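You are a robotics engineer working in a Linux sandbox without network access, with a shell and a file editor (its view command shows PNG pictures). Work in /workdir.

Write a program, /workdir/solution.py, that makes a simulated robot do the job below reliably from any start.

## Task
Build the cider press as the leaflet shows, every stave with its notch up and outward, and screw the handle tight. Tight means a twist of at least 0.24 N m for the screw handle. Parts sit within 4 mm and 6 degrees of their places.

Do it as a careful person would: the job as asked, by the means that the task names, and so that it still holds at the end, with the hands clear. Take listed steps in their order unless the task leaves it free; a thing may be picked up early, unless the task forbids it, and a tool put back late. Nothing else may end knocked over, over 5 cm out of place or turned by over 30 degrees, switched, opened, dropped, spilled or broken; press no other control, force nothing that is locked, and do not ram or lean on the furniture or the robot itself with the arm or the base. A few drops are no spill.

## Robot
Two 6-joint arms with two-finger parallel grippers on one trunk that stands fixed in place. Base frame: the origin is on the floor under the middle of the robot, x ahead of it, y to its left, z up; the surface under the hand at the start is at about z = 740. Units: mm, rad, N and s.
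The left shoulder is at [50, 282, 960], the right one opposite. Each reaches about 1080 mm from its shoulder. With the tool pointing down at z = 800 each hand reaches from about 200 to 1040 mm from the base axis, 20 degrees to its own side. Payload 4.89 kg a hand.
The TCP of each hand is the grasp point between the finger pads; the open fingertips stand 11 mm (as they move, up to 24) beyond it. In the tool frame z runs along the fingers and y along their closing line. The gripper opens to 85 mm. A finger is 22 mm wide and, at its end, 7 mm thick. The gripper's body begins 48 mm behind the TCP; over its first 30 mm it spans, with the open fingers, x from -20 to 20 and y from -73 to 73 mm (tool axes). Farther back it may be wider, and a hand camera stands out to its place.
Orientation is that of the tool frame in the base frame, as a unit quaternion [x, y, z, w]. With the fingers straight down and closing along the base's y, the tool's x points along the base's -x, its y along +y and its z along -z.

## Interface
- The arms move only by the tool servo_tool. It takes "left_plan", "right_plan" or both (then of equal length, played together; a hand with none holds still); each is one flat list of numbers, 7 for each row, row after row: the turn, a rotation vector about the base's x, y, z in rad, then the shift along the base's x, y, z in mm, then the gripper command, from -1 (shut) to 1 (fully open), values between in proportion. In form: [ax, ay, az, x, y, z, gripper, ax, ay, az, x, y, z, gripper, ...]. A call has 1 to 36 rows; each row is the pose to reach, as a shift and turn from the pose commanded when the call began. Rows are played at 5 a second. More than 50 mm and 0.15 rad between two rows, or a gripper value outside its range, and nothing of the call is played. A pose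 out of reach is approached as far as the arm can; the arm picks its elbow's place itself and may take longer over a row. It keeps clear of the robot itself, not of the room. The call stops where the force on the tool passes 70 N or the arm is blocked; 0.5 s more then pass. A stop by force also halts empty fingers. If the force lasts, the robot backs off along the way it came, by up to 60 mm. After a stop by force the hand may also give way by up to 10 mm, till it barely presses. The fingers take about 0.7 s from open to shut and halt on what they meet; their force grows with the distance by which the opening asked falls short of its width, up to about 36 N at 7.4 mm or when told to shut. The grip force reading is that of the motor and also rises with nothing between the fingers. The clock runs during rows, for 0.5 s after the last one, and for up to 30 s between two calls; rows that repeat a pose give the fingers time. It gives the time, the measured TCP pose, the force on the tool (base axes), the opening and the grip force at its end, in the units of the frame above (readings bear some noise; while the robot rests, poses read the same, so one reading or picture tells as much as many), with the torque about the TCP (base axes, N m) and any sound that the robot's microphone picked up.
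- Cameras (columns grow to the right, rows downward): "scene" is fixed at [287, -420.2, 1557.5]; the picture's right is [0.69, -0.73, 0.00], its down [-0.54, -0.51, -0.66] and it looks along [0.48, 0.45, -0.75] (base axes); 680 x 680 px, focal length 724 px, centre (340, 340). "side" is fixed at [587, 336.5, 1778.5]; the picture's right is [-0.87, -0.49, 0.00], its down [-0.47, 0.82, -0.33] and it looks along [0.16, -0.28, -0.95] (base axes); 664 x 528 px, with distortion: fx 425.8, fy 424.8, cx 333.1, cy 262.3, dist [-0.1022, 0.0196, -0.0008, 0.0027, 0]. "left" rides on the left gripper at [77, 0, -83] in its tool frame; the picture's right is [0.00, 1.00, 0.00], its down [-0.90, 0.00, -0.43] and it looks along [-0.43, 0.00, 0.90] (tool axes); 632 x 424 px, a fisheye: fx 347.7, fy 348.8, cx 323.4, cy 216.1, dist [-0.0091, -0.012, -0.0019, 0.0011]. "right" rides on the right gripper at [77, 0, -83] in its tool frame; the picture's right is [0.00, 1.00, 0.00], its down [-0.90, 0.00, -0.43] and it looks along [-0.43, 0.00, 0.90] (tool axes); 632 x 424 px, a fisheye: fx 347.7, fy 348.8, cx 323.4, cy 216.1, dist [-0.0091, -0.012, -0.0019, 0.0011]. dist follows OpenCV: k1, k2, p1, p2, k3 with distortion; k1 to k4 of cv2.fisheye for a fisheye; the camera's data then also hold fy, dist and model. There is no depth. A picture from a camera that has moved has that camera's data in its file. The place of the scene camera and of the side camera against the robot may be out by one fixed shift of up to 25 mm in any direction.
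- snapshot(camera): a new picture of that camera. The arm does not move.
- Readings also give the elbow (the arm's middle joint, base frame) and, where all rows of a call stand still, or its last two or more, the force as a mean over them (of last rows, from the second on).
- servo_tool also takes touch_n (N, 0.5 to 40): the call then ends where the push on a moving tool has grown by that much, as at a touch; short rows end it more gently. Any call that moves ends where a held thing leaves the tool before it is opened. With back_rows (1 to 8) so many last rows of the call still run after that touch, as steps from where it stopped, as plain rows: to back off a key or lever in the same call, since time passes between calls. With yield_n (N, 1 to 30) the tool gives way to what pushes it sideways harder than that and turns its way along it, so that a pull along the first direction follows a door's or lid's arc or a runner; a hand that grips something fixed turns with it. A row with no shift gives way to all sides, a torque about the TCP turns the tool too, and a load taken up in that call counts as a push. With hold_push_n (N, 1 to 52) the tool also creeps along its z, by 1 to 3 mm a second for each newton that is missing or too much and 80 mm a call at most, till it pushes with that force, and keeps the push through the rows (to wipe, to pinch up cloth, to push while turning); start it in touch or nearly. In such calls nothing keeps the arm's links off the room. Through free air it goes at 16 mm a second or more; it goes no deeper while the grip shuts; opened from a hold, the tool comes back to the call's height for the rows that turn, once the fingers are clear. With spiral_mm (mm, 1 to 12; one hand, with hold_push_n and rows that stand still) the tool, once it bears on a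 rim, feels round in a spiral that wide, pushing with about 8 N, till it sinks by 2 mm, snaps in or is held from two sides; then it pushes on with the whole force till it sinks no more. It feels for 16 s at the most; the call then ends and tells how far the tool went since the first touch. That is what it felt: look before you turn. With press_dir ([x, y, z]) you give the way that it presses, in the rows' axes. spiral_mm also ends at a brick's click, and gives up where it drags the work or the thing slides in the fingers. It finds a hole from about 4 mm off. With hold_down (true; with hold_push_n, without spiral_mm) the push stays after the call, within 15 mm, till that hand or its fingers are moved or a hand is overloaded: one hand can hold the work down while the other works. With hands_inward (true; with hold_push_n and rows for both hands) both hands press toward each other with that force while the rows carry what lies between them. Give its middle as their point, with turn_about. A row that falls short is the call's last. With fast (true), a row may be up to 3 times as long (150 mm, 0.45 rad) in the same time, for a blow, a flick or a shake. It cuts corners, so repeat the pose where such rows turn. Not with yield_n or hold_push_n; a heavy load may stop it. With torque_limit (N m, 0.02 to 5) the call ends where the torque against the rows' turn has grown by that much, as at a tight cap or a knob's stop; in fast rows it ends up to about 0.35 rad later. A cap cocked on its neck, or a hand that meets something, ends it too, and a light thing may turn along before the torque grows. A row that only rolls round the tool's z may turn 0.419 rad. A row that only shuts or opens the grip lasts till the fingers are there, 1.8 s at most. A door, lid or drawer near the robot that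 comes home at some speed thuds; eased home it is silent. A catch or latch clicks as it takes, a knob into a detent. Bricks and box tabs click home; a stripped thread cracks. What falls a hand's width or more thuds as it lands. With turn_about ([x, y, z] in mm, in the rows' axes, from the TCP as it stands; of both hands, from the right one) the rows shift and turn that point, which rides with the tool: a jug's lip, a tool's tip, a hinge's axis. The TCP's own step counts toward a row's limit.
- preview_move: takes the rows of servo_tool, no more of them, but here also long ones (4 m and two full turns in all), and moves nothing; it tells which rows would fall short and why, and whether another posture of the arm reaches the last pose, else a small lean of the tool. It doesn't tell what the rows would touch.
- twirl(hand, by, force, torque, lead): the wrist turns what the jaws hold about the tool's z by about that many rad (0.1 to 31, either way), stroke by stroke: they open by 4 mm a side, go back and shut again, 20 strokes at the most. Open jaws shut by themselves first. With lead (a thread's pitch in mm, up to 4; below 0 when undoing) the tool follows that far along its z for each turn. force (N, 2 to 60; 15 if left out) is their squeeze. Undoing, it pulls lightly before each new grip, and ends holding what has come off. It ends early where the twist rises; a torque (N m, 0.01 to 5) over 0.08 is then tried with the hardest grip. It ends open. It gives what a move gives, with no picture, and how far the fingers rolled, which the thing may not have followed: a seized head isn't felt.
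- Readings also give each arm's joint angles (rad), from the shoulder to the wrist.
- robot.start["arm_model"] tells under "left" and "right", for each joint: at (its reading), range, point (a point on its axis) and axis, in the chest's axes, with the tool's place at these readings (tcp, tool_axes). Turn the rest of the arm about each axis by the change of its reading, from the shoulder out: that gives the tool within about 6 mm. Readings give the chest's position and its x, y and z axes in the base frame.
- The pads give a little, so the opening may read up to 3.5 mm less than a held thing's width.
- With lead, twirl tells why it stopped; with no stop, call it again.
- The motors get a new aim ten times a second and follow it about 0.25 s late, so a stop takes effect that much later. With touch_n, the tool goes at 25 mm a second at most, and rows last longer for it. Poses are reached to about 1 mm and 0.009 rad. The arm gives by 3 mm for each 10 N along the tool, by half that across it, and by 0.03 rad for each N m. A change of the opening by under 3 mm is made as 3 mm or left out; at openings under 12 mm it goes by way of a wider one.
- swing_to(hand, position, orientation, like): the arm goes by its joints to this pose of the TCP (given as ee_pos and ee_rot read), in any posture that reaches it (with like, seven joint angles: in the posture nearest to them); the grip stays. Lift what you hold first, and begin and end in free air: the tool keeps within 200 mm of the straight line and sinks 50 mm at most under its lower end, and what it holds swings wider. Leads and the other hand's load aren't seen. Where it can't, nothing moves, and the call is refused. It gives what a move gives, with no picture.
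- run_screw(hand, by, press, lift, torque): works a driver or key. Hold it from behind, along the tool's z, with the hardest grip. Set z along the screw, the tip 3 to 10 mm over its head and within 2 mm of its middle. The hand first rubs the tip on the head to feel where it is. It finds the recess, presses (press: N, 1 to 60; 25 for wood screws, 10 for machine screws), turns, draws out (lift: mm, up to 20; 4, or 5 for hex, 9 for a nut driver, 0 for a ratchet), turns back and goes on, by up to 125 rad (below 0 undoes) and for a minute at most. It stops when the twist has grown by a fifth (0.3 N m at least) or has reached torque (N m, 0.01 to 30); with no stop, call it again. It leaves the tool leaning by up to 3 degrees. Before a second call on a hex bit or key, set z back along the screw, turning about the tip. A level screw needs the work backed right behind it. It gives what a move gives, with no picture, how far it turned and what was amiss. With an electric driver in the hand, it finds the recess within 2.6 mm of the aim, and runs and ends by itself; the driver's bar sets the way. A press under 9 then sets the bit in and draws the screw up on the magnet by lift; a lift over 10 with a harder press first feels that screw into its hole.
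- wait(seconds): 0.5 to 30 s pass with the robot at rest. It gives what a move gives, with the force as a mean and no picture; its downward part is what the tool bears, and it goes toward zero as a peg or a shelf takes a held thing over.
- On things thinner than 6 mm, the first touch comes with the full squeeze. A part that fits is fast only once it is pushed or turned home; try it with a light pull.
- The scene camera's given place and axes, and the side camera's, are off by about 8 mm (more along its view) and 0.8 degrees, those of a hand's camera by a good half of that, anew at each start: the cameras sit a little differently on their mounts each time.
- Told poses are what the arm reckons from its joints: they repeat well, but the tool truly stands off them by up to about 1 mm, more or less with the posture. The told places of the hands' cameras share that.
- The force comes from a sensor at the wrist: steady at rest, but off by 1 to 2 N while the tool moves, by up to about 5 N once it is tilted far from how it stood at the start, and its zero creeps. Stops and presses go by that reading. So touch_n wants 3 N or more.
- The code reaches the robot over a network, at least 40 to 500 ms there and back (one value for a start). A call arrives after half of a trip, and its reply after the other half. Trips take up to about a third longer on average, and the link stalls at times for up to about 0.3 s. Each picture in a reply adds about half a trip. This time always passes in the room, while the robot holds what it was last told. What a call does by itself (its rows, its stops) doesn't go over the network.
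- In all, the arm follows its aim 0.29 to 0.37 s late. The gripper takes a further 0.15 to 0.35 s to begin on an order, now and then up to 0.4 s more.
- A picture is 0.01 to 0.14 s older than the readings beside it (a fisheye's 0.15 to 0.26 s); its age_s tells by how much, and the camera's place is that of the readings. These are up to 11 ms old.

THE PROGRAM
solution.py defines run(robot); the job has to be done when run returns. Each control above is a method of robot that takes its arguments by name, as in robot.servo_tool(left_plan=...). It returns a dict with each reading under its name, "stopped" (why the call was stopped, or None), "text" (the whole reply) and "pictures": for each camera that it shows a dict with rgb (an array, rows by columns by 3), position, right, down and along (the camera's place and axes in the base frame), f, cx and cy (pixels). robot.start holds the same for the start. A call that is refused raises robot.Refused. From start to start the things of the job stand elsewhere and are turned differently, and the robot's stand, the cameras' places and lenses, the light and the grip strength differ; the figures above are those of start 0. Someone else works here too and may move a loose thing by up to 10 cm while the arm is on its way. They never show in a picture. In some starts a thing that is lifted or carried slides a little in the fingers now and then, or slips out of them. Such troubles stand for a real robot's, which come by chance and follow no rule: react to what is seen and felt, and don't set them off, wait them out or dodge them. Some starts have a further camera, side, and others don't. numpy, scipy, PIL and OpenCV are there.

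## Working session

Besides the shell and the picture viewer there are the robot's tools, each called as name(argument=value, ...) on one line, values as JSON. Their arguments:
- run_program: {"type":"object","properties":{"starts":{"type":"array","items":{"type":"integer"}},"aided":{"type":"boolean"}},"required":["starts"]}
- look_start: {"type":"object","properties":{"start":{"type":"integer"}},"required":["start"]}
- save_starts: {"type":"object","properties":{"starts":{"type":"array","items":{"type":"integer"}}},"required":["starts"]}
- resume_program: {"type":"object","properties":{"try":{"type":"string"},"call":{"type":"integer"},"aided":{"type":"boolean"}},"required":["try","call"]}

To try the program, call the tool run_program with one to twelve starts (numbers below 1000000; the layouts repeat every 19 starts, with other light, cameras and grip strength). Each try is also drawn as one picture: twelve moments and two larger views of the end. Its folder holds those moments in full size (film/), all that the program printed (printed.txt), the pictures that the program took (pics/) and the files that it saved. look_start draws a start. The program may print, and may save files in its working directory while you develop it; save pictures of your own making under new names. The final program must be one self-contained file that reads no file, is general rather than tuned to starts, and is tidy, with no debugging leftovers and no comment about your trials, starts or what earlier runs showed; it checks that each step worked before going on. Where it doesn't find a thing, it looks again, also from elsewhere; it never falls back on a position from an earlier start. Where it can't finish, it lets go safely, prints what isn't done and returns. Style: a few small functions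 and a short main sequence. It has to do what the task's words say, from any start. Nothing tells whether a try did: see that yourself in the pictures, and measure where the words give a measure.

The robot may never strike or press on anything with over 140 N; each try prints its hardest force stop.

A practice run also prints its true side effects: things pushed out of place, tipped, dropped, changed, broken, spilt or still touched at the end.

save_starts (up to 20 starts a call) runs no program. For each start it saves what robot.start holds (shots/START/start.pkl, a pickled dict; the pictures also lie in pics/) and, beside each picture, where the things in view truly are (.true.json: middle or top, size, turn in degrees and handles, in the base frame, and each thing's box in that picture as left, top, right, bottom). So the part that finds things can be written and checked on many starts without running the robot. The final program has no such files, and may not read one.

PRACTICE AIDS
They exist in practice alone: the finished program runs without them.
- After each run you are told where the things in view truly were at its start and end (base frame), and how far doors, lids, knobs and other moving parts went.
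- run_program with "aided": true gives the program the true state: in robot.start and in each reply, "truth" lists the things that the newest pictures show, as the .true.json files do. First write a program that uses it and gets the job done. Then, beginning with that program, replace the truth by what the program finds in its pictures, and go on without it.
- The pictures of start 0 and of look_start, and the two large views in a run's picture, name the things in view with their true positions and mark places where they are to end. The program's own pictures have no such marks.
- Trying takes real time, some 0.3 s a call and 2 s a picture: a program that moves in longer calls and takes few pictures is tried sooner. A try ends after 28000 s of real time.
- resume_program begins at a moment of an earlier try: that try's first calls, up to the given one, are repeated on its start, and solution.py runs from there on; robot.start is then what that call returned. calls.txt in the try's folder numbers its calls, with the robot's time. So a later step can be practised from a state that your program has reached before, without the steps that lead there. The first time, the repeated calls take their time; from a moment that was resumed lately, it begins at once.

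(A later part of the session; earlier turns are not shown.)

View /workdir/v/a.png

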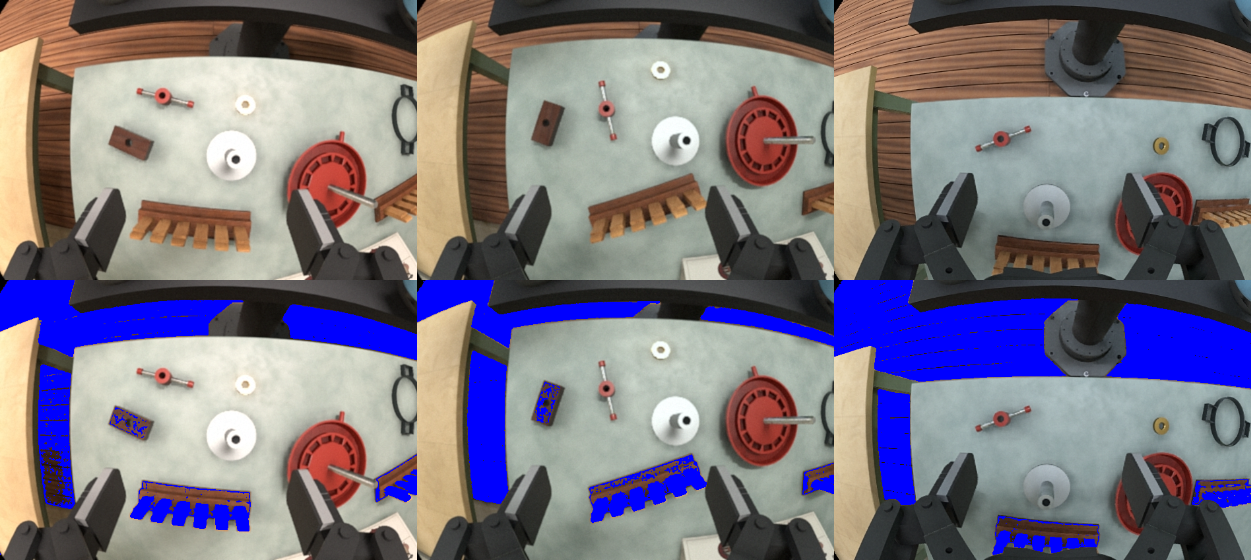

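```bash
cd /workdir && ls && cat mk.sh && wc -l src/* dev/* && cat src/a_frames.py src/b_shapes.py
```

```text
dev
keep012.py
mk.sh
mont.py
pics
raw.py
runs
shots
sm.sh
solution.py
src
start0
tab.py
v
#!/bin/bash
# dev build: ./mk.sh [main]
cd /workdir; if [ -n "$1" ]; then cat src/[a-y]_*.py "$@" dev/dbg.py > solution.py; else cat src/*_*.py dev/dbg.py > solution.py; fi; python3 -c "import ast;ast.parse(open('solution.py').read())"
    71 src/a_frames.py
   164 src/b_shapes.py
   190 src/c_vision.py
   101 src/d_arm.py
   153 src/e_bench.py
   224 src/f_job.py
    45 dev/base0.py
    61 dev/cal.pkl
    37 dev/cal.py
    22 dev/col.py
    38 dev/dbg.py
    27 dev/det.py
    29 dev/e1.py
    54 dev/e2.py
    21 dev/e3.py
    79 dev/e4.py
   147 dev/e5.py
   108 dev/e5lib.py
    44 dev/e6.py
    15 dev/e7.py
    22 dev/e8.py
     0 dev/fit1.pkl
    42 dev/fit1.py
     1 dev/fit2.pkl
    51 dev/fit2.py
    33 dev/fit3.py
    17 dev/fit4.py
    28 dev/fs.py
    28 dev/mkres.py
    37 dev/off.py
    18 dev/prev.py
    30 dev/reach.py
    20 dev/show.py
    27 dev/trk.py
    15 dev/trk2.py
    64 dev/vt.py
  2063 total
"""Builds the cider press in the leaflet's order and screws its handle tight.

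Every part is found by matching a model of its edges to the hand cameras' pictures. The cameras
are calibrated on the pan first. Lengths are in mm, angles in rad, poses are 4 x 4 matrices.
"""
import itertools
from collections import namedtuple

import cv2
import numpy as np
from numpy import pi
from numpy.linalg import inv, norm
from scipy.optimize import least_squares, linear_sum_assignment
from scipy.spatial.transform import Rotation

DEG = pi / 180
TABLE_Z = 740.0
CLEAR_Z = TABLE_Z + 250     # a hand this high passes over all parts


class Failed(Exception):
    """A step did not work."""


# ---------------------------------------------------------------- poses

def frame(position=(0, 0, 0), turn=(0, 0, 0)):
    pose = np.eye(4)
    pose[:3, :3] = cv2.Rodrigues(np.array(turn, float))[0]
    pose[:3, 3] = position
    return pose


def flat(x=0, y=0, z=0, yaw=0):
    return frame((x, y, z), (0, 0, yaw))


def nudge(six):
    return frame(six[:3], six[3:6])


def raised(pose, by):
    return flat(z=by) @ pose


def carry(pose, points):
    return points @ pose[:3, :3].T + pose[:3, 3]


def turn_of(pose):
    return Rotation.from_matrix(pose[:3, :3]).as_rotvec()


def yaw_of(pose):
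    return np.arctan2(pose[1, 0], pose[0, 0])


def wrap(angle):
    return (angle + pi) % (2 * pi) - pi


def finger_length(opening):
    """How far the fingertips stand beyond the TCP."""
    return 11 + 0.92 * (np.sqrt(57.15 ** 2 - (opening / 2 - 4.9) ** 2) - 43)


def tool_at(tips, heading, lean, opening):
    """Tool pose with the fingertips round a point. With a lean, they point along the heading."""
    return flat(*tips, heading) @ frame(turn=(0, pi - lean, 0)) @ flat(z=-finger_length(opening))


# ---------------------------------------------------------------- models of the parts

class Shape:
    """Edges to look for and convex solids that hide them. Top faces also go into the outline."""

    def __init__(self, period=None, colour=None):
        self.period = period            # the turn after which it looks the same; None if round
        self.colour = colour            # a mix of R, G, B that is greater left of every edge
        self.edges = np.zeros((0, 7))   # point, tangent, 1 if part of the outline from above
        self.rods = []                  # cylinders, whose sides depend on the viewpoint
        self.solids = []                # rows n, d of the half-spaces n.x + d < 0

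    def line(self, a, b, top=False, gap=4.0):
        a, b = np.array(a, float), np.array(b, float)
        count = max(2, int(norm(b - a) / gap))
        points = a + (b - a) * ((np.arange(count) + 1) / (count + 1))[:, None]
        rest = np.tile([*(b - a) / norm(b - a), top], (count, 1))
        self.edges = np.vstack([self.edges, np.hstack([points, rest])])
        return self

    def loop(self, corners, top=True, gap=4.0):
        for a, b in zip(corners, np.roll(corners, -1, axis=0)):
            self.line(a, b, top, gap)
        return self

    def circle(self, radius, z, top=True, sense=1):
        a = np.linspace(0, 2 * pi, int(np.clip(2.4 * radius, 24, 120)), endpoint=False)
        cos, sin, one = np.cos(a), np.sin(a), np.ones_like(a)
        rows = np.c_[radius * cos, radius * sin, z * one, -sense * sin, sense * cos, 0 * one, top * one]
        self.edges = np.vstack([self.edges, rows])
        return self

    def lump(self, xs, ys, zs):
        normals = np.kron(np.eye(3), [[-1], [1]])
        self.solids.append(np.c_[normals, [xs[0], -xs[1], ys[0], -ys[1], zs[0], -zs[1]]])
        return self

    def box(self, xs, ys, zs, top=True, gap=4.0):
        corners = [(xs[i], ys[j]) for i, j in ((0, 0), (1, 0), (1, 1), (0, 1))]
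        self.loop([(*c, zs[0]) for c in corners], False, gap)
        self.loop([(*c, zs[1]) for c in corners], top, gap)
        for c in corners:
            self.line((*c, zs[0]), (*c, zs[1]), False, gap)
        return self.lump(xs, ys, zs)

    def drum(self, radius, zs):
        a = np.arange(20) * pi / 10
        sides = np.c_[np.cos(a), np.sin(a), 0 * a, 0 * a - 0.985 * radius]
        self.solids.append(np.vstack([sides, [0, 0, -1, zs[0]], [0, 0, 1, -zs[1]]]))
        return self

    def cylinder(self, radius, zs):
        self.rods.append((np.array([0, 0, zs[0]], float), np.array([0, 0, zs[1]], float), radius))
        return self.circle(radius, zs[0], False).circle(radius, zs[1]).drum(radius, zs)

    def add(self, other, pose):
        e = other.edges
        moved = np.c_[carry(pose, e[:, :3]), e[:, 3:6] @ pose[:3, :3].T, e[:, 6]]
        self.edges = np.vstack([self.edges, moved])
        self.rods += [(carry(pose, a), carry(pose, b), radius) for a, b, radius in other.rods]
        self.solids += [solid @ inv(pose) for solid in other.solids]
        return self

    def seen_from(self, eye):
        """All edges, with the sides of the cylinders."""
        sides = Shape()
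        for a, b, radius in self.rods:
            axis = (b - a) / norm(b - a)
            out = eye - a - (eye - a) @ axis * axis
            if norm(out) > 3 * radius:
                cos = radius / norm(out)
                for sin in np.sqrt(1 - cos ** 2) * np.array([1, -1]):
                    off = (cos * out + sin * np.cross(axis, out)) * cos
                    sides.line(a + off, b + off, True)
        return np.vstack([self.edges, sides.edges])


def pan_shape():
    """The spout points along -y; socket k lies at 30 k degrees."""
    pan = Shape(pi / 6, colour=(1, -0.7, 0)).circle(101, 42).circle(96.5, 42, sense=-1).circle(74.2, 39.7)
    socket = Shape().loop([(53, -13, 39.7), (53, 13, 39.7), (67.7, 13, 39.7), (67.7, -13, 39.7)])
    for k in range(12):
        pan.add(socket, flat(yaw=k * pi / 6))
    return pan.drum(7.5, (43, 201))


def stave_shape():
    """The notch is at the top, on the +x side; the tongue beside it is tapered. Short edges weigh more."""
    stave = Shape(2 * pi)
    for y in (-12, 12):
        for x, low, high in ((-6.5, 0, 108), (6.5, 0, 92), (1.5, 92, 108)):
            stave.line((x, y, low), (x, y, high))
        stave.line((-6.5, y, 0), (6.5, y, 0), gap=1.1).line((1.5, y, 92), (6.5, y, 92), gap=0.7)
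        stave.line((-5.5, y / 1.2, 112), (-1, y / 1.2, 112), True, 0.7)
    for x, z, half in ((-6.5, 0, 12), (6.5, 0, 12), (1.5, 92, 12), (6.5, 92, 12), (-5.5, 112, 10), (-1, 112, 10)):
        stave.line((x, -half, z), (x, half, z), z > 100, 2.5)
    stave.lump((-6.5, 6.5), (-12, 12), (0, 92)).lump((-6.5, 1.5), (-12, 12), (91, 107.5))
    return stave.lump((-5.5, -1), (-10, 10), (107, 112))


def hoop_shape():
    """The lugs lie along x."""
    hoop = Shape(pi).circle(67, 20).circle(64, 20).circle(67, 0, False).circle(64, 0, False)
    for k in range(36):
        hoop.add(Shape().lump((64.1, 66.8), (-5.9, 5.9), (0, 20)), flat(yaw=k * pi / 18))
    lug = Shape().lump((94, 97), (-21.5, 21.5), (0, 20))
    for z, (x, y) in itertools.product((0, 20), ((97, 21.5), (94, 18.5))):
        lug.line((x, -y, z), (x, y, z), z > 0).line((65, y, z), (x, y, z), z > 0).line((65, -y, z), (x, -y, z), z > 0)
    lug.lump((64, 97), (18.5, 21.5), (0, 20)).lump((64, 97), (-21.5, -18.5), (0, 20))
    return hoop.add(lug, flat()).add(lug, flat(yaw=pi))


def handle_shape():
    """The bar lies along x."""
    handle = Shape(pi).cylinder(16, (0, 34)).circle(7, 34)
    arm = Shape()
    arm.rods = [(np.array([18., 0, 14]), np.array([54., 0, 14]), 4), (np.array([54., 0, 14]), np.array([65., 0, 14]), 6)]
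    arm.lump((16, 65), (-2.8, 2.8), (11.2, 16.8))
    return handle.add(arm, flat()).add(arm, flat(yaw=pi))


def gripper_shape(opening):
    hand = Shape().lump((-20, 20), (-75, 75), (-80, -48))
    tip, gap = finger_length(opening), opening / 2
    for side in (1, -1):
        hand.lump((-11, 11), sorted((side * gap, side * (gap + 13))), (tip - 38, tip))
        hand.lump((-20, 20), sorted((side * gap, side * 75)), (-50, tip - 40))
    return hand


PAN = pan_shape()
SPOUT = Shape(2 * pi, PAN.colour).line((-5.5, -103, 29), (-5.5, -125, 29), gap=2).line((5.5, -125, 29), (5.5, -103, 29), gap=2)
STAVE = stave_shape()
RACK = Shape(pi).box((-35, 35), (-120, 120), (0, 10), gap=7).box((-19.5, 19.5), (-120, 120), (10, 30), gap=7)
PLATE = Shape().cylinder(51.5, (0, 8)).cylinder(15, (8, 104)).circle(7.3, 104)
HOOP = hoop_shape()
BLOCK = Shape(pi).box((-45, 45), (-22, 22), (0, 28)).circle(7.5, 27.5)
WASHER = Shape().cylinder(20, (0, 10)).circle(8.2, 10)
HANDLE = handle_shape()


class Thing:
    """A shape with its pose: in the base frame, or in the frame of the thing that it is on."""

    def __init__(self, name, shape, local=None, on=None):
        self.name, self.shape, self.local, self.on = name, shape, local, on

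    @property
    def pose(self):
        return self.local if self.on is None else self.on.pose @ self.local

    @pose.setter
    def pose(self, pose):
        self.local = pose if self.on is None else inv(self.on.pose) @ pose

    def put_on(self, other):
        pose, self.on = self.pose, other
        self.pose = pose

    def solids(self):
        back = inv(self.pose)
        return [solid @ back for solid in self.shape.solids]
```

```bash
cd /workdir && cat src/c_vision.py src/d_arm.py
```

```text
# ---------------------------------------------------------------- vision

def sample(image, pixels):
    """The image's values at pixels of any shape (..., 2)."""
    rows = pixels.reshape(-1, pixels.shape[-2], 2).astype(np.float32)
    values = cv2.remap(image, rows, None, cv2.INTER_LINEAR, borderMode=cv2.BORDER_REPLICATE)
    return values.reshape(*pixels.shape[:-1], -1)


def edge_field(image, floor=3.0):
    """Per pixel the doubled direction of the colour gradient; of length 1 at a clear edge."""
    gx, gy = (cv2.Sobel(image, cv2.CV_32F, i, 1 - i, scale=1 / 8) for i in (1, 0))
    xx, yy, xy = (gx * gx).sum(2), (gy * gy).sum(2), (gx * gy).sum(2)
    return np.dstack([xx - yy, 2 * xy]) / (xx + yy + 3 * floor ** 2)[..., None]


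def hidden(eye, points, solids, margin):
    """Which points lie behind one of the solids, grown by a margin."""
    if not solids or not len(points):
        return np.zeros(len(points), bool)
    planes, starts = np.vstack(solids), np.cumsum([0] + [len(s) for s in solids[:-1]])
    lengths = norm(points - eye, axis=1)[:, None]
    slope = (points - eye) / lengths @ planes[:, :3].T
    cut = (margin - planes @ [*eye, 1]) / np.where(abs(slope) < 1e-9, 1e-9, slope)
    enter = np.maximum.reduceat(np.where(slope <= -1e-9, cut, 0), starts, axis=1)
    leave = np.minimum.reduceat(np.where(slope > -1e-9, cut, lengths), starts, axis=1)
    return (np.minimum(leave, lengths) > enter).any(axis=1)


class View:
    """A picture of a hand's fisheye camera."""

    def __init__(self, picture, arm):
        self.arm, self.told = arm, arm.told
        self.focal = np.array([picture["f"], picture["fy"]])
        self.centre, self.dist = np.array([picture["cx"], picture["cy"]]), picture["dist"]
        self.image = cv2.GaussianBlur(picture["rgb"].astype(np.float32), (0, 0), 0.7)
        self.field = cv2.GaussianBlur(edge_field(self.image), (0, 0), 0.8)
        self.fingers = Shape().add(gripper_shape(arm.width), arm.pose).solids

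    @property
    def pose(self):
        return self.arm.offset @ self.told @ self.arm.mount

    def lens(self, points):
        """Pixels of points in the camera's frame."""
        off = np.hypot(points[..., 0], points[..., 1]) + 1e-9
        angle = np.minimum(np.arctan2(off, points[..., 2]), 1.5)
        bent = angle * np.polyval([*self.dist[::-1], 1], angle * angle)
        return self.centre + self.focal * points[..., :2] * (bent / off)[..., None]

    def pixels(self, points):
        return self.lens(carry(inv(self.pose), points))

    def inside(self, pixels):
        return ((pixels > 5) & (pixels < np.array(self.image.shape[1::-1]) - 6)).all(axis=-1)

    def visible(self, shape, relative, others):
        """Points and tangents of the edges in view, for a pose of the shape in the camera's frame."""
        eye, pose = inv(relative)[:3, 3], self.pose @ relative
        points, tangents, _ = np.hsplit(shape.seen_from(eye), [3, 6])
        ok = self.inside(self.lens(carry(relative, points))) & ~hidden(eye, points, shape.solids, -0.25)
        points, tangents = points[ok], tangents[ok]
        ok = ~hidden(self.pose[:3, 3], carry(pose, points), self.fingers + others, 1.0)
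        return points[ok], tangents[ok]

    def normals(self, points, tangents):
        """Pixels and unit normals of edges in the camera's frame."""
        pixels = self.lens(points)
        along = self.lens(points + 0.1 * tangents) - pixels
        along /= norm(along, axis=-1, keepdims=True) + 1e-12
        return pixels, along[..., ::-1] * [1, -1]

    def nearest_edges(self, pixels, normals, window, colour):
        """Across each expected edge: how far off the best edge lies, and whether there is one."""
        steps = np.arange(-window - 1, window + 1.01, 0.5)
        across = pixels[:, None] + normals[:, None] * steps[:, None]
        profile = sum(sample(self.image, across + k * normals[:, None, ::-1] * [1, -1]) for k in (-1, 0, 1)) / 3
        rise = profile[:, 2:] - profile[:, :-2]
        rise = norm(rise, axis=2) if colour is None else rise @ colour
        before, here, after, steps = rise[:, :-2], rise[:, 1:-1], rise[:, 2:], steps[2:-2]
        peaks = np.where((here >= before) & (here > after) & (here > 3.5), here, 0)
        merit = np.sqrt(peaks) * np.exp(-(steps / window) ** 2)
        at = np.arange(len(pixels)), merit.argmax(axis=1)
        fine = 0.25 * (before - after)[at] / np.minimum((before + after - 2 * here)[at], -1e-6)
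        return steps[at[1]] + np.clip(fine, -0.25, 0.25), merit[at] > 0


def agreement(view, shape, poses, others):
    """For each of several similar poses, the summed match with the picture; and the edge count."""
    relative = inv(view.pose) @ poses
    points, tangents = view.visible(shape, relative[len(poses) // 2], others)
    if not len(points):
        return np.zeros(len(poses)), 0
    turns = relative[:, :3, :3].transpose(0, 2, 1)
    pixels, n = view.normals(points @ turns + relative[:, None, :3, 3], tangents @ turns)
    field = sample(view.field, pixels)
    match = field[..., 0] * (n[..., 0] ** 2 - n[..., 1] ** 2) + field[..., 1] * 2 * n[..., 0] * n[..., 1]
    return (match * view.inside(pixels)).sum(axis=1), len(points)


def best_of(shape, views, poses, others):
    poses = np.array(poses)
    return poses[sum(agreement(view, shape, poses, others)[0] for view in views).argmax()]


def align(shape, views, relative, spread, others, windows=(4, 3, 2, 2)):
    """Finds x so that relative(x, view), the shape's pose in each camera, fits the edges seen.

    spread is how far x may be expected from zero. Gives x, the share of edges met and their count.
    """
    x, spread = np.zeros(len(spread)), np.array(spread, float)
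    for window in windows:
        matches, count = [], 0
        for view in views:
            pose = relative(x * spread, view)
            points, tangents = view.visible(shape, pose, others)
            if len(points):
                pixels, normals = view.normals(carry(pose, points), tangents @ pose[:3, :3].T)
                off, ok = view.nearest_edges(pixels, normals, window, shape.colour)
                matches.append((view, points[ok], (pixels + normals * off[:, None])[ok], normals[ok]))
                count += len(points)
        if count < 10:
            return x * spread, 0.0, count

        def misses(x):
            return np.concatenate([((view.lens(carry(relative(x * spread, view), points)) - found) * normals).sum(1)
                                   for view, points, found, normals in matches])

        miss = misses(x)
        slopes = np.array([misses(x + 1e-3 * step) - miss for step in np.eye(len(x))]).T / 1e-3
        for _ in range(4):
            weighted = slopes.T / (1 + (miss / (0.25 * window)) ** 2)
            step = -np.linalg.solve(weighted @ slopes + np.eye(len(x)), weighted @ miss + x)
            x, miss = x + step, miss + slopes @ step
    return x * spread, (abs(miss) < 0.9).sum() / count, count


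def refine(shape, pose, views, spread, others=(), pivot=None, windows=(4, 3, 2, 2)):
    """Improves a pose by shifts and turns in a pivot frame. Gives it, the share met and the count."""
    pivot = pose if pivot is None else pivot
    rest = inv(pivot) @ pose
    x, share, count = align(shape, views, lambda x, view: inv(view.pose) @ pivot @ nudge(x) @ rest,
                            spread, list(others), windows)
    return pivot @ nudge(x) @ rest, share, count


def plan_field(views, z, xs, ys):
    """The edge field of the level plane at a height, as a mean over the views, less any even grain."""
    grid = np.dstack([*np.meshgrid(xs, ys), np.full((len(ys), len(xs)), z)])
    total, count = 0, 0
    for view in views:
        pixels, few = view.pixels(grid), grid[::4, ::4]
        behind = hidden(view.pose[:3, 3], few.reshape(-1, 3), view.fingers, 2.0).reshape(few.shape[:2])
        free = view.inside(pixels) & ~np.kron(behind, np.ones((4, 4), bool))[:len(ys), :len(xs)]
        total = total + edge_field(sample(view.image, pixels), 4.0) * free[..., None]
        count = count + free
    mean = (total / (count + 0.5)[..., None]).astype(np.float32)
    return cv2.GaussianBlur(mean, (0, 0), 0.7) - 0.7 * cv2.GaussianBlur(mean, (0, 0), 6)


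def candidates(shape, views, centre, reach, most=6, cell=2.0):
    """Poses within reach (x, y) of a centre where the shape's outline from above matches best."""
    outline = shape.seen_from(np.array([0, 0, 1e4]))
    outline = outline[outline[:, 6] > 0]
    half = int(norm(outline[:, :2], axis=1).max() / cell) + 2
    xs, ys = (c + np.arange(-int(r / cell) - half, int(r / cell) + half + 1) * cell for c, r in zip(centre, reach))
    heights = np.round(outline[:, 2] / 6) * 6
    levels = [(outline[heights == h], plan_field(views, centre[2] + outline[heights == h, 2].mean(), xs, ys))
              for h in np.unique(heights)]
    yaws = np.linspace(0, shape.period, int(half * shape.period / 2.5), endpoint=False) if shape.period else [0]
    best, best_yaw = np.full((len(ys), len(xs)), -np.inf), np.zeros((len(ys), len(xs)))
    for yaw in yaws:
        score = 0
        for edges, field in levels:
            kernel = np.zeros((2 * half + 1, 2 * half + 1, 2), np.float32)
            cells = np.round(carry(flat(yaw=yaw), edges[:, :3]) / cell).astype(int) + half
            doubled = 2 * (np.arctan2(edges[:, 4], edges[:, 3]) + yaw)
            np.add.at(kernel, (cells[:, 1], cells[:, 0]), -np.c_[np.cos(doubled), np.sin(doubled)])
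            score = score + sum(cv2.filter2D(field[..., i], -1, kernel[..., i]) for i in (0, 1))
        best_yaw[score > best] = yaw
        best = np.maximum(best, score)
    best, poses = best[half:-half, half:-half], []
    for _ in range(most):
        i, j = np.unravel_index(best.argmax(), best.shape)
        poses.append(flat(xs[j + half], ys[i + half], centre[2], best_yaw[i + half, j + half]))
        best[max(0, i - 6):i + 7, max(0, j - 6):j + 7] = -np.inf
    return poses


# ---------------------------------------------------------------- arms

class Arm:
    """One arm with its gripper and camera."""

    ROLL_LIMIT = 2.98

    def __init__(self, robot, hand):
        self.robot, self.hand, self.side = robot, hand, 1 if hand == "left" else -1
        self.base = np.add(robot.start["chest position"], robot.start["arm_model"][hand]["point"][0])
        self.offset = np.eye(4)         # the shift that makes both arms agree at the pan
        self.opening = 85.0             # as last asked
        picture = self.read(robot.start)["pictures"][hand]
        axes = Rotation.from_matrix(np.c_[picture["right"], picture["down"], picture["along"]])
        self.mount = inv(self.told) @ frame(picture["position"], axes.as_rotvec())

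    def read(self, reply):
        self.told = frame(reply[self.hand + "_ee_pos"], Rotation.from_quat(reply[self.hand + "_ee_rot"]).as_rotvec())
        self.width = reply[self.hand + "_width"]
        self.force = np.array(reply[self.hand + "_contact_force"])
        self.torque = np.array(reply[self.hand + "_wrist_torque"])
        return reply

    @property
    def pose(self):
        return self.offset @ self.told

    def posture(self, pose):
        """For a tool pose: how much farther the elbow could stretch, the swivel and the wrist's roll."""
        wrist = pose[:3, 3] - 242 * pose[:3, 2] - self.base
        swivel = np.arctan2(wrist[1], wrist[0]) + self.side * np.arcsin(min(1, 134 / norm(wrist[:2])))
        across = np.array([-np.sin(swivel), np.cos(swivel), 0])
        link = np.cross(pose[:3, 2], across)
        link /= norm(link)
        span = norm(wrist - wrist @ across * across - 100 * link)
        return min(817 - span, span - 145, norm(wrist[:2]) - 230), swivel, np.arctan2(link @ -pose[:3, 1], link @ -pose[:3, 0])

    def slack(self, *poses):
        """The least room to the arm's limits over some tool poses; below zero they are out of reach."""
        return min(min(stretch - 8, 400 * (self.ROLL_LIMIT - abs(roll))) for stretch, _, roll in map(self.posture, poses))

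    def in_reach(self, pose):
        """The pose, drawn back toward the shoulder as far as needed."""
        back = (self.base - pose[:3, 3])[:2]
        for pulled in (flat(*back * share) @ pose for share in np.arange(0, 0.5, 0.005)):
            if self.posture(pulled)[0] > 10:
                return pulled
        return pose

    def path(self, start, goal, step):
        """Poses along a straight line, rolling the way that the wrist allows."""
        (_, swivel0, roll0), (_, swivel1, roll1) = self.posture(start), self.posture(goal)
        yaw = swivel1 - swivel0 + roll1 - roll0
        rest = turn_of(flat(yaw=-yaw) @ goal @ inv(start))
        shift = goal[:3, 3] - start[:3, 3]
        count = int(max(norm(shift) / step, (abs(yaw) + norm(rest)) / 0.13)) + 1
        shares = [0.3, *np.arange(count) + 1, count + 0.7, count + 1] if count > 3 and step > 10 else np.arange(count) + 1
        poses = []
        for share in np.array(shares) / shares[-1]:
            poses.append(flat(yaw=share * yaw) @ frame(turn=share * rest) @ start)
            poses[-1][:3, 3] = start[:3, 3] + share * shift
        return [self.in_reach(pose) for pose in poses]

    def play(self, poses, **options):
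        """Runs through tool poses; gives why the arm stopped short, or None."""
        while poses:
            turns = [turn_of(pose @ inv(self.pose)) for pose in poses[:36]]
            count = next((i for i, turn in enumerate(turns) if norm(turn) > 2.9), len(turns))
            rows = [[*turn, *pose[:3, 3] - self.pose[:3, 3], self.opening / 42.5 - 1] for turn, pose in zip(turns[:count], poses)]
            reply = self.read(self.robot.servo_tool(**{self.hand + "_plan": np.ravel(rows).tolist()}, **options))
            if reply["stopped"]:
                return reply["stopped"]
            if "out of reach" in reply["text"] and norm(poses[count - 1][:3, 3] - self.pose[:3, 3]) > 3:
                return "out of reach"
            poses = poses[count:]
        return None

    def push(self, goal, step, force):
        """Goes straight to a goal, but stops at a touch."""
        return self.play(self.path(self.pose, goal, step), touch_n=force)

    def move(self, *goals, step=35):
        """Goes through free air."""
        legs = zip((self.pose, *goals), goals)
        stopped = self.play([pose for start, goal in legs for pose in self.path(start, goal, step)])
        if stopped:
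            raise Failed(f"the {self.hand} arm was stopped: {stopped}")

    def travel(self, goal, height=CLEAR_Z):
        """Goes up, across with the TCP at a height or above, and down."""
        self.move(*[self.in_reach(raised(pose, height - pose[2, 3])) for pose in (self.pose, goal) if pose[2, 3] < height], goal)

    def grip(self, opening):
        self.opening = opening
        self.play([self.pose] * 3)

    def look(self):
        self.read(self.robot.wait(seconds=0.5))
        return View(self.robot.snapshot(camera=self.hand)["pictures"][self.hand], self)
```

```bash
cd /workdir && cat src/e_bench.py
```

```text
# ---------------------------------------------------------------- finding things

SURVEY = ((450, 200, -25), (580, 300, -15), (720, 230, -8))
SLOTS = [flat(0, 38 * k - 95, 10) for k in range(6)]
LOOSE = {"hoop": HOOP, "plate": PLATE, "block": BLOCK, "handle": HANDLE, "washer": WASHER}
STANDING = (2, 2, .7, 1e-4, 1e-4, .02)      # how far a thing on the table may be off its pose


def camera_at(eye, heading, lean):
    """The tool pose that puts the hand's camera at a place."""
    return flat(*eye, heading) @ frame(turn=(0, pi - lean, 0)) @ flat(-77, 0, 83)


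def calibrate(arm, views, pose):
    """Finds how the camera sits on the arm from several views of the pan; gives the pan's pose."""
    singles = [refine(PAN, candidates(PAN, [view], pose[:3, 3], (25, 25), 1, 1.5)[0], [view], (3, 3, 6, .01, .01, .02))[0]
               for view in views]
    yaw = np.angle(sum(np.exp(12j * yaw_of(single)) for single in singles)) / 12
    pose, spread = flat(*pose[:3, 3], yaw), np.array([3, 3, 6, .01, .01, .01, 10, 10, 1.5, 1e-4, 1e-4, .02])
    marks = np.array([(70, 0, 40), (0, 70, 40), (-70, 0, 40), (0, -70, 40)])
    seen = [view.pixels(carry(flat(*single[:3, 3], yaw + wrap(12 * (yaw_of(single) - yaw)) / 12), marks))
            for view, single in zip(views, singles)]

    def relative(x, view):
        return inv(view.pose @ nudge(x[:6])) @ pose @ nudge(x[6:])

    def misses(x):
        return np.r_[x, np.ravel([view.lens(carry(relative(x * spread, view), marks)) for view in views]) - np.ravel(seen)]

    x = least_squares(misses, np.zeros(12), loss="soft_l1").x * spread
    arm.mount, pose = arm.mount @ nudge(x[:6]), pose @ nudge(x[6:])
    x, share, _ = align(PAN, views, relative, spread, [], (3, 2, 2, 1.5))
    arm.mount, pose = arm.mount @ nudge(x[:6]), pose @ nudge(x[6:])
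    log('calibrated', arm.hand, share, pose, arm.mount) #D
    return pose, share


def merit(share, count):
    return share * count / (count + 100)


class Bench:
    """The two arms and what they know of the things on the table."""

    def __init__(self, robot):
        self.arms = [Arm(robot, "left"), Arm(robot, "right")]
        self.pan = Thing("pan", PAN)
        self.things = []

    def solids(self, *but):
        return [solid for thing in self.things if thing not in but for solid in thing.solids()]

    def loose(self, name):
        return [thing for thing in self.things if thing.name == name and thing.on is not self.pan]

    def park(self, arm):
        rest = tool_at((450, 470 * arm.side, 1070), 0, 0, 85)
        if norm(arm.pose[:3, 3] - rest[:3, 3]) > 10:
            arm.travel(rest, 1050)

    def use(self, arm):
        self.park(self.arms[arm is self.arms[0]])

    def survey(self):
        views = []
        for arm in self.arms:
            self.use(arm)
            for x, y, lean in SURVEY:
                arm.travel(camera_at((x, y * arm.side, 1230), 0, lean * DEG), 1050)
                views.append(arm.look())
        return views

    def find(self, shape, views, centre=(600, 0), reach=(400, 620), but=()):
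        others = self.solids(*but)
        fits = [refine(shape, pose, views, (4, 4, 1, 1e-4, 1e-4, .05), others)
                for pose in candidates(shape, views, (*centre, TABLE_Z), reach, 6, 2.5)]
        pose, share, count = max(fits, key=lambda fit: merit(*fit[1:]))
        log('find', pose, share, count) #D
        return pose if merit(share, count) > 0.4 else None

    def set_up(self):
        views = self.survey()
        pose = candidates(PAN, views, (600, 0, TABLE_Z), (400, 400), 1, 3.0)[0]
        for arm in self.arms[::-1]:
            self.use(arm)
            heading, close = np.arctan2(*(pose[:3, 3] - arm.base)[1::-1]), []
            for turn, lean, back in ((-100, 0, 0), (0, 25, 90), (0, -20, -20), (100, 0, 0)):
                tips = carry(flat(*pose[:3, 3], heading), np.array([-back, 0, 235]))
                arm.travel(arm.in_reach(tool_at(tips, heading + turn * DEG, lean * DEG, 85)), 980)
                close.append(arm.look())
            seen, share = calibrate(arm, close, pose)
            if self.pan.local is None:
                pose = flat(*seen[:2, 3], TABLE_Z, yaw_of(seen))
            arm.offset = frame(pose[:3, 3] - seen[:3, 3])
            self.pan.pose = pose
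        turned = [pose @ flat(yaw=k * pi / 6) for k in range(12)]
        shares = [merit(*refine(SPOUT, pose, close, [1e-4] * 6, windows=(2,))[1:]) for pose in turned]
        log('spout', np.array(shares)) #D
        self.pan.pose = turned[np.argmax(shares)]
        self.things.append(self.pan)
        full = Shape(2 * pi).add(RACK, flat())
        for slot in SLOTS:
            full.add(STAVE, slot)
        for _ in range(2):
            rack = Thing("rack", RACK, self.find(full, views))
            self.things += [rack] + [Thing("stave", STAVE, slot, rack) for slot in SLOTS]
        for name, shape in LOOSE.items():
            self.things.append(Thing(name, shape, self.find(shape, views)))

    def see(self, thing, view, spread=STANDING):
        """Fits a thing to a picture. Tells whether it is there."""
        pose, share, count = refine(thing.shape, thing.pose, [view], spread, self.solids(thing), None, (5, 3, 2, 2))
        log('  see', thing.name, view.n, inv(thing.pose) @ pose, share, count) #D
        if share > 0.45:
            thing.pose = pose
        note(view, self, thing) #D
        return share > 0.45

    def search(self, arm, thing):
        """Looks for a thing anew: round its last place, then over the whole table."""
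        centre, views = thing.pose[:2, 3], []
        heading = np.arctan2(*(centre - arm.base[:2])[::-1])
        for turn in (0, 1, -1):
            eye = carry(flat(*centre, 1130, heading + turn), np.array([-60, 0, 0]))
            arm.travel(arm.in_reach(camera_at(eye, heading + turn, -10 * DEG)))
            views.append(arm.look())
            pose = self.find(thing.shape, views, centre, (140, 140), [thing])
            if pose is not None:
                break
        else:
            pose = self.find(thing.shape, self.survey(), but=[thing])
        if pose is None:
            raise Failed(f"the {thing.name} is not to be found")
        thing.on, thing.local = None, pose

    def see_held(self, part, view):
        """Fits a held part, which may have slid between the pads."""
        pivot, others = part.on.pose @ flat(z=15), self.solids(part)
        rest, spread = inv(pivot) @ part.pose, (1.5, 1, 1.5, .01, .03, .01)
        fits = [refine(part.shape, part.pose, [view], spread, others, pivot, (5, 3, 2, 2))]
        for angle in np.arange(-20, 21, 5) * DEG:
            slides = itertools.product(np.arange(-7.5, 8, 1.5), np.arange(-6, 13, 1.5), angle + np.arange(-2, 3) * DEG)
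            pose = best_of(part.shape, [view], [pivot @ frame((x, 0, z), (0, a, 0)) @ rest for x, z, a in slides], others)
            fits.append(refine(part.shape, pose, [view], spread, others, pivot, (3, 2, 2)))
        pose, share, count = max(fits, key=lambda fit: merit(*fit[1:]) + 0.05 * (fit is fits[0]))
        log('  held', part.name, view.n, inv(pivot) @ pose @ inv(rest), share, count, 'SLID %.2f' % fits[0][1] if pose is not fits[0][0] else '', 'alt %.2f' % max(f[1] for f in fits[1:])) #D
        if share > 0.4:
            part.pose = pose
        note(view, self, part) #D
        if share <= 0.4:
            raise Failed(f"the {part.name} is not seen in the hand")
```

```bash
cd /workdir && cat src/f_job.py
```

```text
# ---------------------------------------------------------------- handling the parts

# width: between the pads; hover: the height of the last look before gripping; grips: tool poses on the part
Hold = namedtuple("Hold", "width hover grips")
HOLDS = {
    "plate": Hold(30, 40, [tool_at((5.8, 0, 80), 0, 35 * DEG, 30)]),
    "stave": Hold(8, 30, [tool_at((-2.5, side * (0.28 * lean - 2.8), 97.5), side * pi / 2, lean * DEG, 8)
                          for side in (1, -1) for lean in (20, 30)]),
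    "hoop": Hold(33, 35, [tool_at((80.5, 0, 9), side * pi / 2, 0, 33) for side in (1, -1)]),
    "block": Hold(44, 40, [tool_at((0, 0, 10), 0, lean * DEG, 44) for lean in (0, 25)]),
    "washer": Hold(40, 25, [tool_at((0, 0, 2), 0, 0, 40), tool_at((4, 0, 5.8), 0, 20 * DEG, 40)]),
    "handle": Hold(32, 28, [tool_at((0, 0, 22), heading, 0, 32) for heading in (0, pi / 2)]),
}
AIMS = [(0, 0), (0, 0), (0, 1.2), (0, -1.2), (1.2, 0), (-1.2, 0), (0, 2.4), (0, -2.4)]


class Seat(Thing):
    """A place for a part, with the heights above it at which the part enters, is clear of all and is let go.

    From aside by some distance, the camera sees past the held part.
    """

    def __init__(self, on, local, entry, clear, release=0, aside=0):
        super().__init__("seat", None, local, on)
        self.entry, self.clear, self.release, self.aside = entry, clear, release, aside


def hand_points(opening):
    """Points on the outside of the gripper and its camera."""
    gap, tip = opening / 2, finger_length(opening)
    outline = [(11, gap + 7, tip), (11, gap + 13, tip - 8), (11, gap + 13, tip - 35), (20, gap + 34, tip - 44),
               (20, min(75, gap + 60), -60), (20, 0, -48)]
    points = [(i * x, j * y, z) for x, y, z in outline for i in (1, -1) for j in (1, -1)]
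    return np.array(points + [(x, y, z) for x, z in ((60, -62), (100, -80)) for y in (-25, 0, 25)])


def clearance(points, solids):
    return min((points @ solid[:, :3].T + solid[:, 3]).max(axis=1).min() for solid in solids)


def easiest(arm, part, pose, grip, rise, solids=None):
    """Of the turns in which a part looks the same, the one that suits a grip best, after its score."""
    options = []
    for yaw in np.arange(0, 6.2, part.shape.period or pi / 12):
        tool = pose @ flat(yaw=yaw) @ grip
        score = min(60, arm.slack(tool, raised(tool, rise))) - 3 * abs(arm.posture(tool)[2])
        if solids:
            score -= 5 * max(0, 15 - clearance(carry(tool, hand_points(HOLDS[part.name].width + 20)), solids))
        options.append((score, yaw))
    score, yaw = max(options)
    return score, flat(yaw=yaw)


def plan(bench, parts, seats):
    """Chooses the part, arm and grip for the first seat, so that the later seats can be served too."""
    stave = parts[0].name == "stave"
    ways = list(itertools.product(bench.arms, HOLDS[parts[0].name].grips))
    walls = Shape().add(Shape().drum(101, (0, 42)), bench.pan.pose).solids + bench.solids(*parts, *[part.on for part in parts])
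    takes = [[easiest(arm, part, part.pose, grip, 60, walls) for arm, grip in ways] for part in parts]
    puts = [[easiest(arm, parts[0], seat.pose, grip, seat.clear) for arm, grip in ways] for seat in seats]
    score = np.minimum([[[s for s, _ in row]] for row in takes], [[s for s, _ in row] for row in puts])
    score -= [60 * (1 + grip[2, 2]) for _, grip in ways]
    score += [[[np.clip(0.1 * arm.side * part.pose[1, 3], -20, 5) for arm, _ in ways]] for part in parts]
    score[:, 0] += [8 * stave * (grip[1, 3] > 0) for _, grip in ways]
    rows, columns = linear_sum_assignment(np.exp(-score.max(axis=2) / 30))
    i = rows[columns == 0][0]
    k = score[i, 0].argmax()
    parts[i].local = parts[i].local @ takes[i][k][1]
    seats[0].local = seats[0].local @ puts[0][k][1]
    log('==', parts[0].name, 12 - len(seats), ways[k][0].hand, score[i, 0, k], takes[i][k][0], puts[0][k][0], parts[i].pose, ways[k][1]) #D
    return parts[i], *ways[k]


def pick(bench, arm, part, grip):
    """Takes a part and lifts it."""
    hold = HOLDS[part.name]

    def sight():
        view = arm.look()
        if not (bench.see(part, view) if part.on is None else
                bench.see(part.on, view) and bench.see(part, view, (1, 1, 1, 1e-4, 1e-4, .005))):
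            raise Failed(f"the {part.name} is not where it was")
        return part.pose @ grip

    bench.use(arm)
    arm.opening = hold.width + (20 if part.on is None else 14)
    arm.travel(arm.in_reach(raised(part.pose @ grip, hold.hover + 40) @ flat(z=-40)))
    arm.move(raised(sight(), hold.hover))
    goal = sight()
    if arm.push(goal, 5, 6):
        arm.push(goal, 3, 6)
    log('down', inv(goal) @ arm.pose, arm.force) #D
    if norm(goal[:3, 3] - arm.pose[:3, 3]) > 2.5:
        raise Failed(f"the fingers did not get round the {part.name}")
    arm.grip(0)
    log('shut', arm.width, arm.force) #D
    if abs(arm.width - hold.width) > 3:
        raise Failed(f"the fingers missed the {part.name}")
    part.on, part.local = arm, frame((inv(arm.pose) @ goal)[:3, 3] * [1, 0, 1]) @ inv(grip)
    arm.move(raised(arm.pose, 35), step=8)
    log('lifted', arm.width, arm.force) #D


def bring(bench, arm, part, seat):
    """Carries a held part over its seat, and takes the bearings of both from one picture."""
    tool = raised(seat.pose, seat.clear) @ inv(part.local)
    back = np.array([*tool[:2, 0] / norm(tool[:2, 0]), 0])
    arm.travel(arm.in_reach(frame(seat.aside * back) @ tool), TABLE_Z + 215 + arm.pose[2, 3] - part.pose[2, 3])
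    view = arm.look()
    bench.see_held(part, view)
    if seat.on and not bench.see(seat.on, view):
        raise Failed(f"the {seat.on.name} is not where it was")
    arm.move(raised(seat.pose, seat.clear) @ inv(part.local), step=20)


def lower(arm, part, seat, height, step):
    """Pushes a held part down toward a height over its seat, for as long as it goes on. Gives what is left."""
    before, left = np.inf, part.pose[2, 3] - seat.pose[2, 3] - height
    while before - left > 1 and left > 1.5:
        stopped = arm.push(raised(arm.pose, -left), step, 7)
        before, left = left, part.pose[2, 3] - seat.pose[2, 3] - height
        log('lower', stopped, left + height, arm.force, arm.torque) #D
        if arm.width < 2:
            raise Failed(f"the {part.name} slipped out of the fingers")
    return left


def insert(bench, arm, part, seat):
    """Lines a held part up and lowers it to its seat; where it meets a rim, tries again close by."""
    for aim in AIMS:
        bring(bench, arm, part, seat)
        if lower(arm, part, seat, seat.entry + 4, 5) < 2:
            if seat.on and not seat.aside:
                bench.see(seat.on, arm.look())
            for _ in range(3):
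                off = (seat.pose @ flat(*aim) - part.pose)[:2, 3]
                if norm(off) > 0.5:
                    arm.move(flat(*off) @ arm.pose)
            log('over', aim, inv(seat.pose) @ part.pose, arm.force) #D
            if lower(arm, part, seat, max(seat.entry - 6, 0), 1.5) < 2 and lower(arm, part, seat, seat.release - 3, 3) < 7:
                return
        log('MISS') #D
        arm.move(raised(arm.pose, seat.pose[2, 3] + seat.clear - part.pose[2, 3]), step=10)
    raise Failed(f"the {part.name} does not go in")


def twist(arm):
    """The steady twist on the wrist about the upright."""
    return np.mean([arm.read(arm.robot.wait(seconds=0.5))[arm.hand + "_wrist_torque"][2] for _ in range(4)])


def tighten(arm):
    """Runs the handle down the thread, then measures what twist it stands."""
    for _ in range(6):
        reply = arm.read(arm.robot.twirl(hand=arm.hand, by=20, force=20, torque=0.35, lead=1.75))
        log('twirl', reply['stopped'], arm.pose, arm.width, arm.force) #D
        if reply["stopped"]:
            rest = twist(arm)
            arm.grip(0)
            for _ in range(15):
                arm.play([arm.pose @ flat(yaw=0.02), arm.pose @ flat(yaw=0.04)])
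                t = twist(arm) - rest #D
                log('twist', t, rest) #D
                if twist(arm) - rest > 0.29:
                    return
    raise Failed("the handle does not get tight")


def release(bench, arm, part, seat):
    """Lets go of a part, backs off and checks that it sits right."""
    part.on, part.local = seat.on, seat.local
    arm.grip(HOLDS[part.name].width + (10 if part.name == "stave" else 14))
    arm.move(arm.pose @ flat(z=-45), step=10)
    view = arm.look()
    if seat.on:
        bench.see(seat.on, view)
    if not bench.see(part, view, (1, 1, 1, .02, .02, .02)):
        log('NOT SEEN') #D
    log('sits', inv(seat.pose) @ part.pose) #D


def install(bench, name, seats):
    """Puts a part on the first of the seats."""
    for _ in range(4):
        part, arm, grip = plan(bench, bench.loose(name), seats)
        try:
            pick(bench, arm, part, grip)
            insert(bench, arm, part, seats[0])
            if name == "handle":
                tighten(arm)
            return release(bench, arm, part, seats[0])
        except Failed as trouble:
            print(trouble)
            log('TROUBLE', trouble) #D
            arm.look() #D
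            if part.on is arm and arm.width > 2:
                raise
            part.put_on(None)
            arm.move(raised(arm.pose, 40))
            bench.search(arm, part)
    raise Failed(f"the {name} is not in place")


def run(robot):
    bench = Bench(robot)
    pan = bench.pan
    try:
        bench.set_up()
        install(bench, "plate", [Seat(pan, flat(z=40), 160, 175, aside=120)])
        sockets = [Seat(pan, flat(yaw=k * pi / 6) @ flat(60.5, 0, 24), 16, 125) for k in range(12)]
        for k in range(12):
            install(bench, "stave", sockets[k:])
        install(bench, "hoop", [Seat(pan, flat(z=116), 20, 100, release=11)])
        install(bench, "block", [Seat(pan, flat(z=144), 56, 70, aside=60)])
        install(bench, "washer", [Seat(pan, flat(z=172), 28, 45, aside=40)])
        install(bench, "handle", [Seat(pan, flat(z=182), 18, 35, release=11, aside=40)])
        print("The press is built.")
    except Failed as trouble:
        print("Not done:", trouble)
        for arm in bench.arms: #D
            arm.look() #D
        return #D
    for arm in bench.arms:
        bench.park(arm)
```

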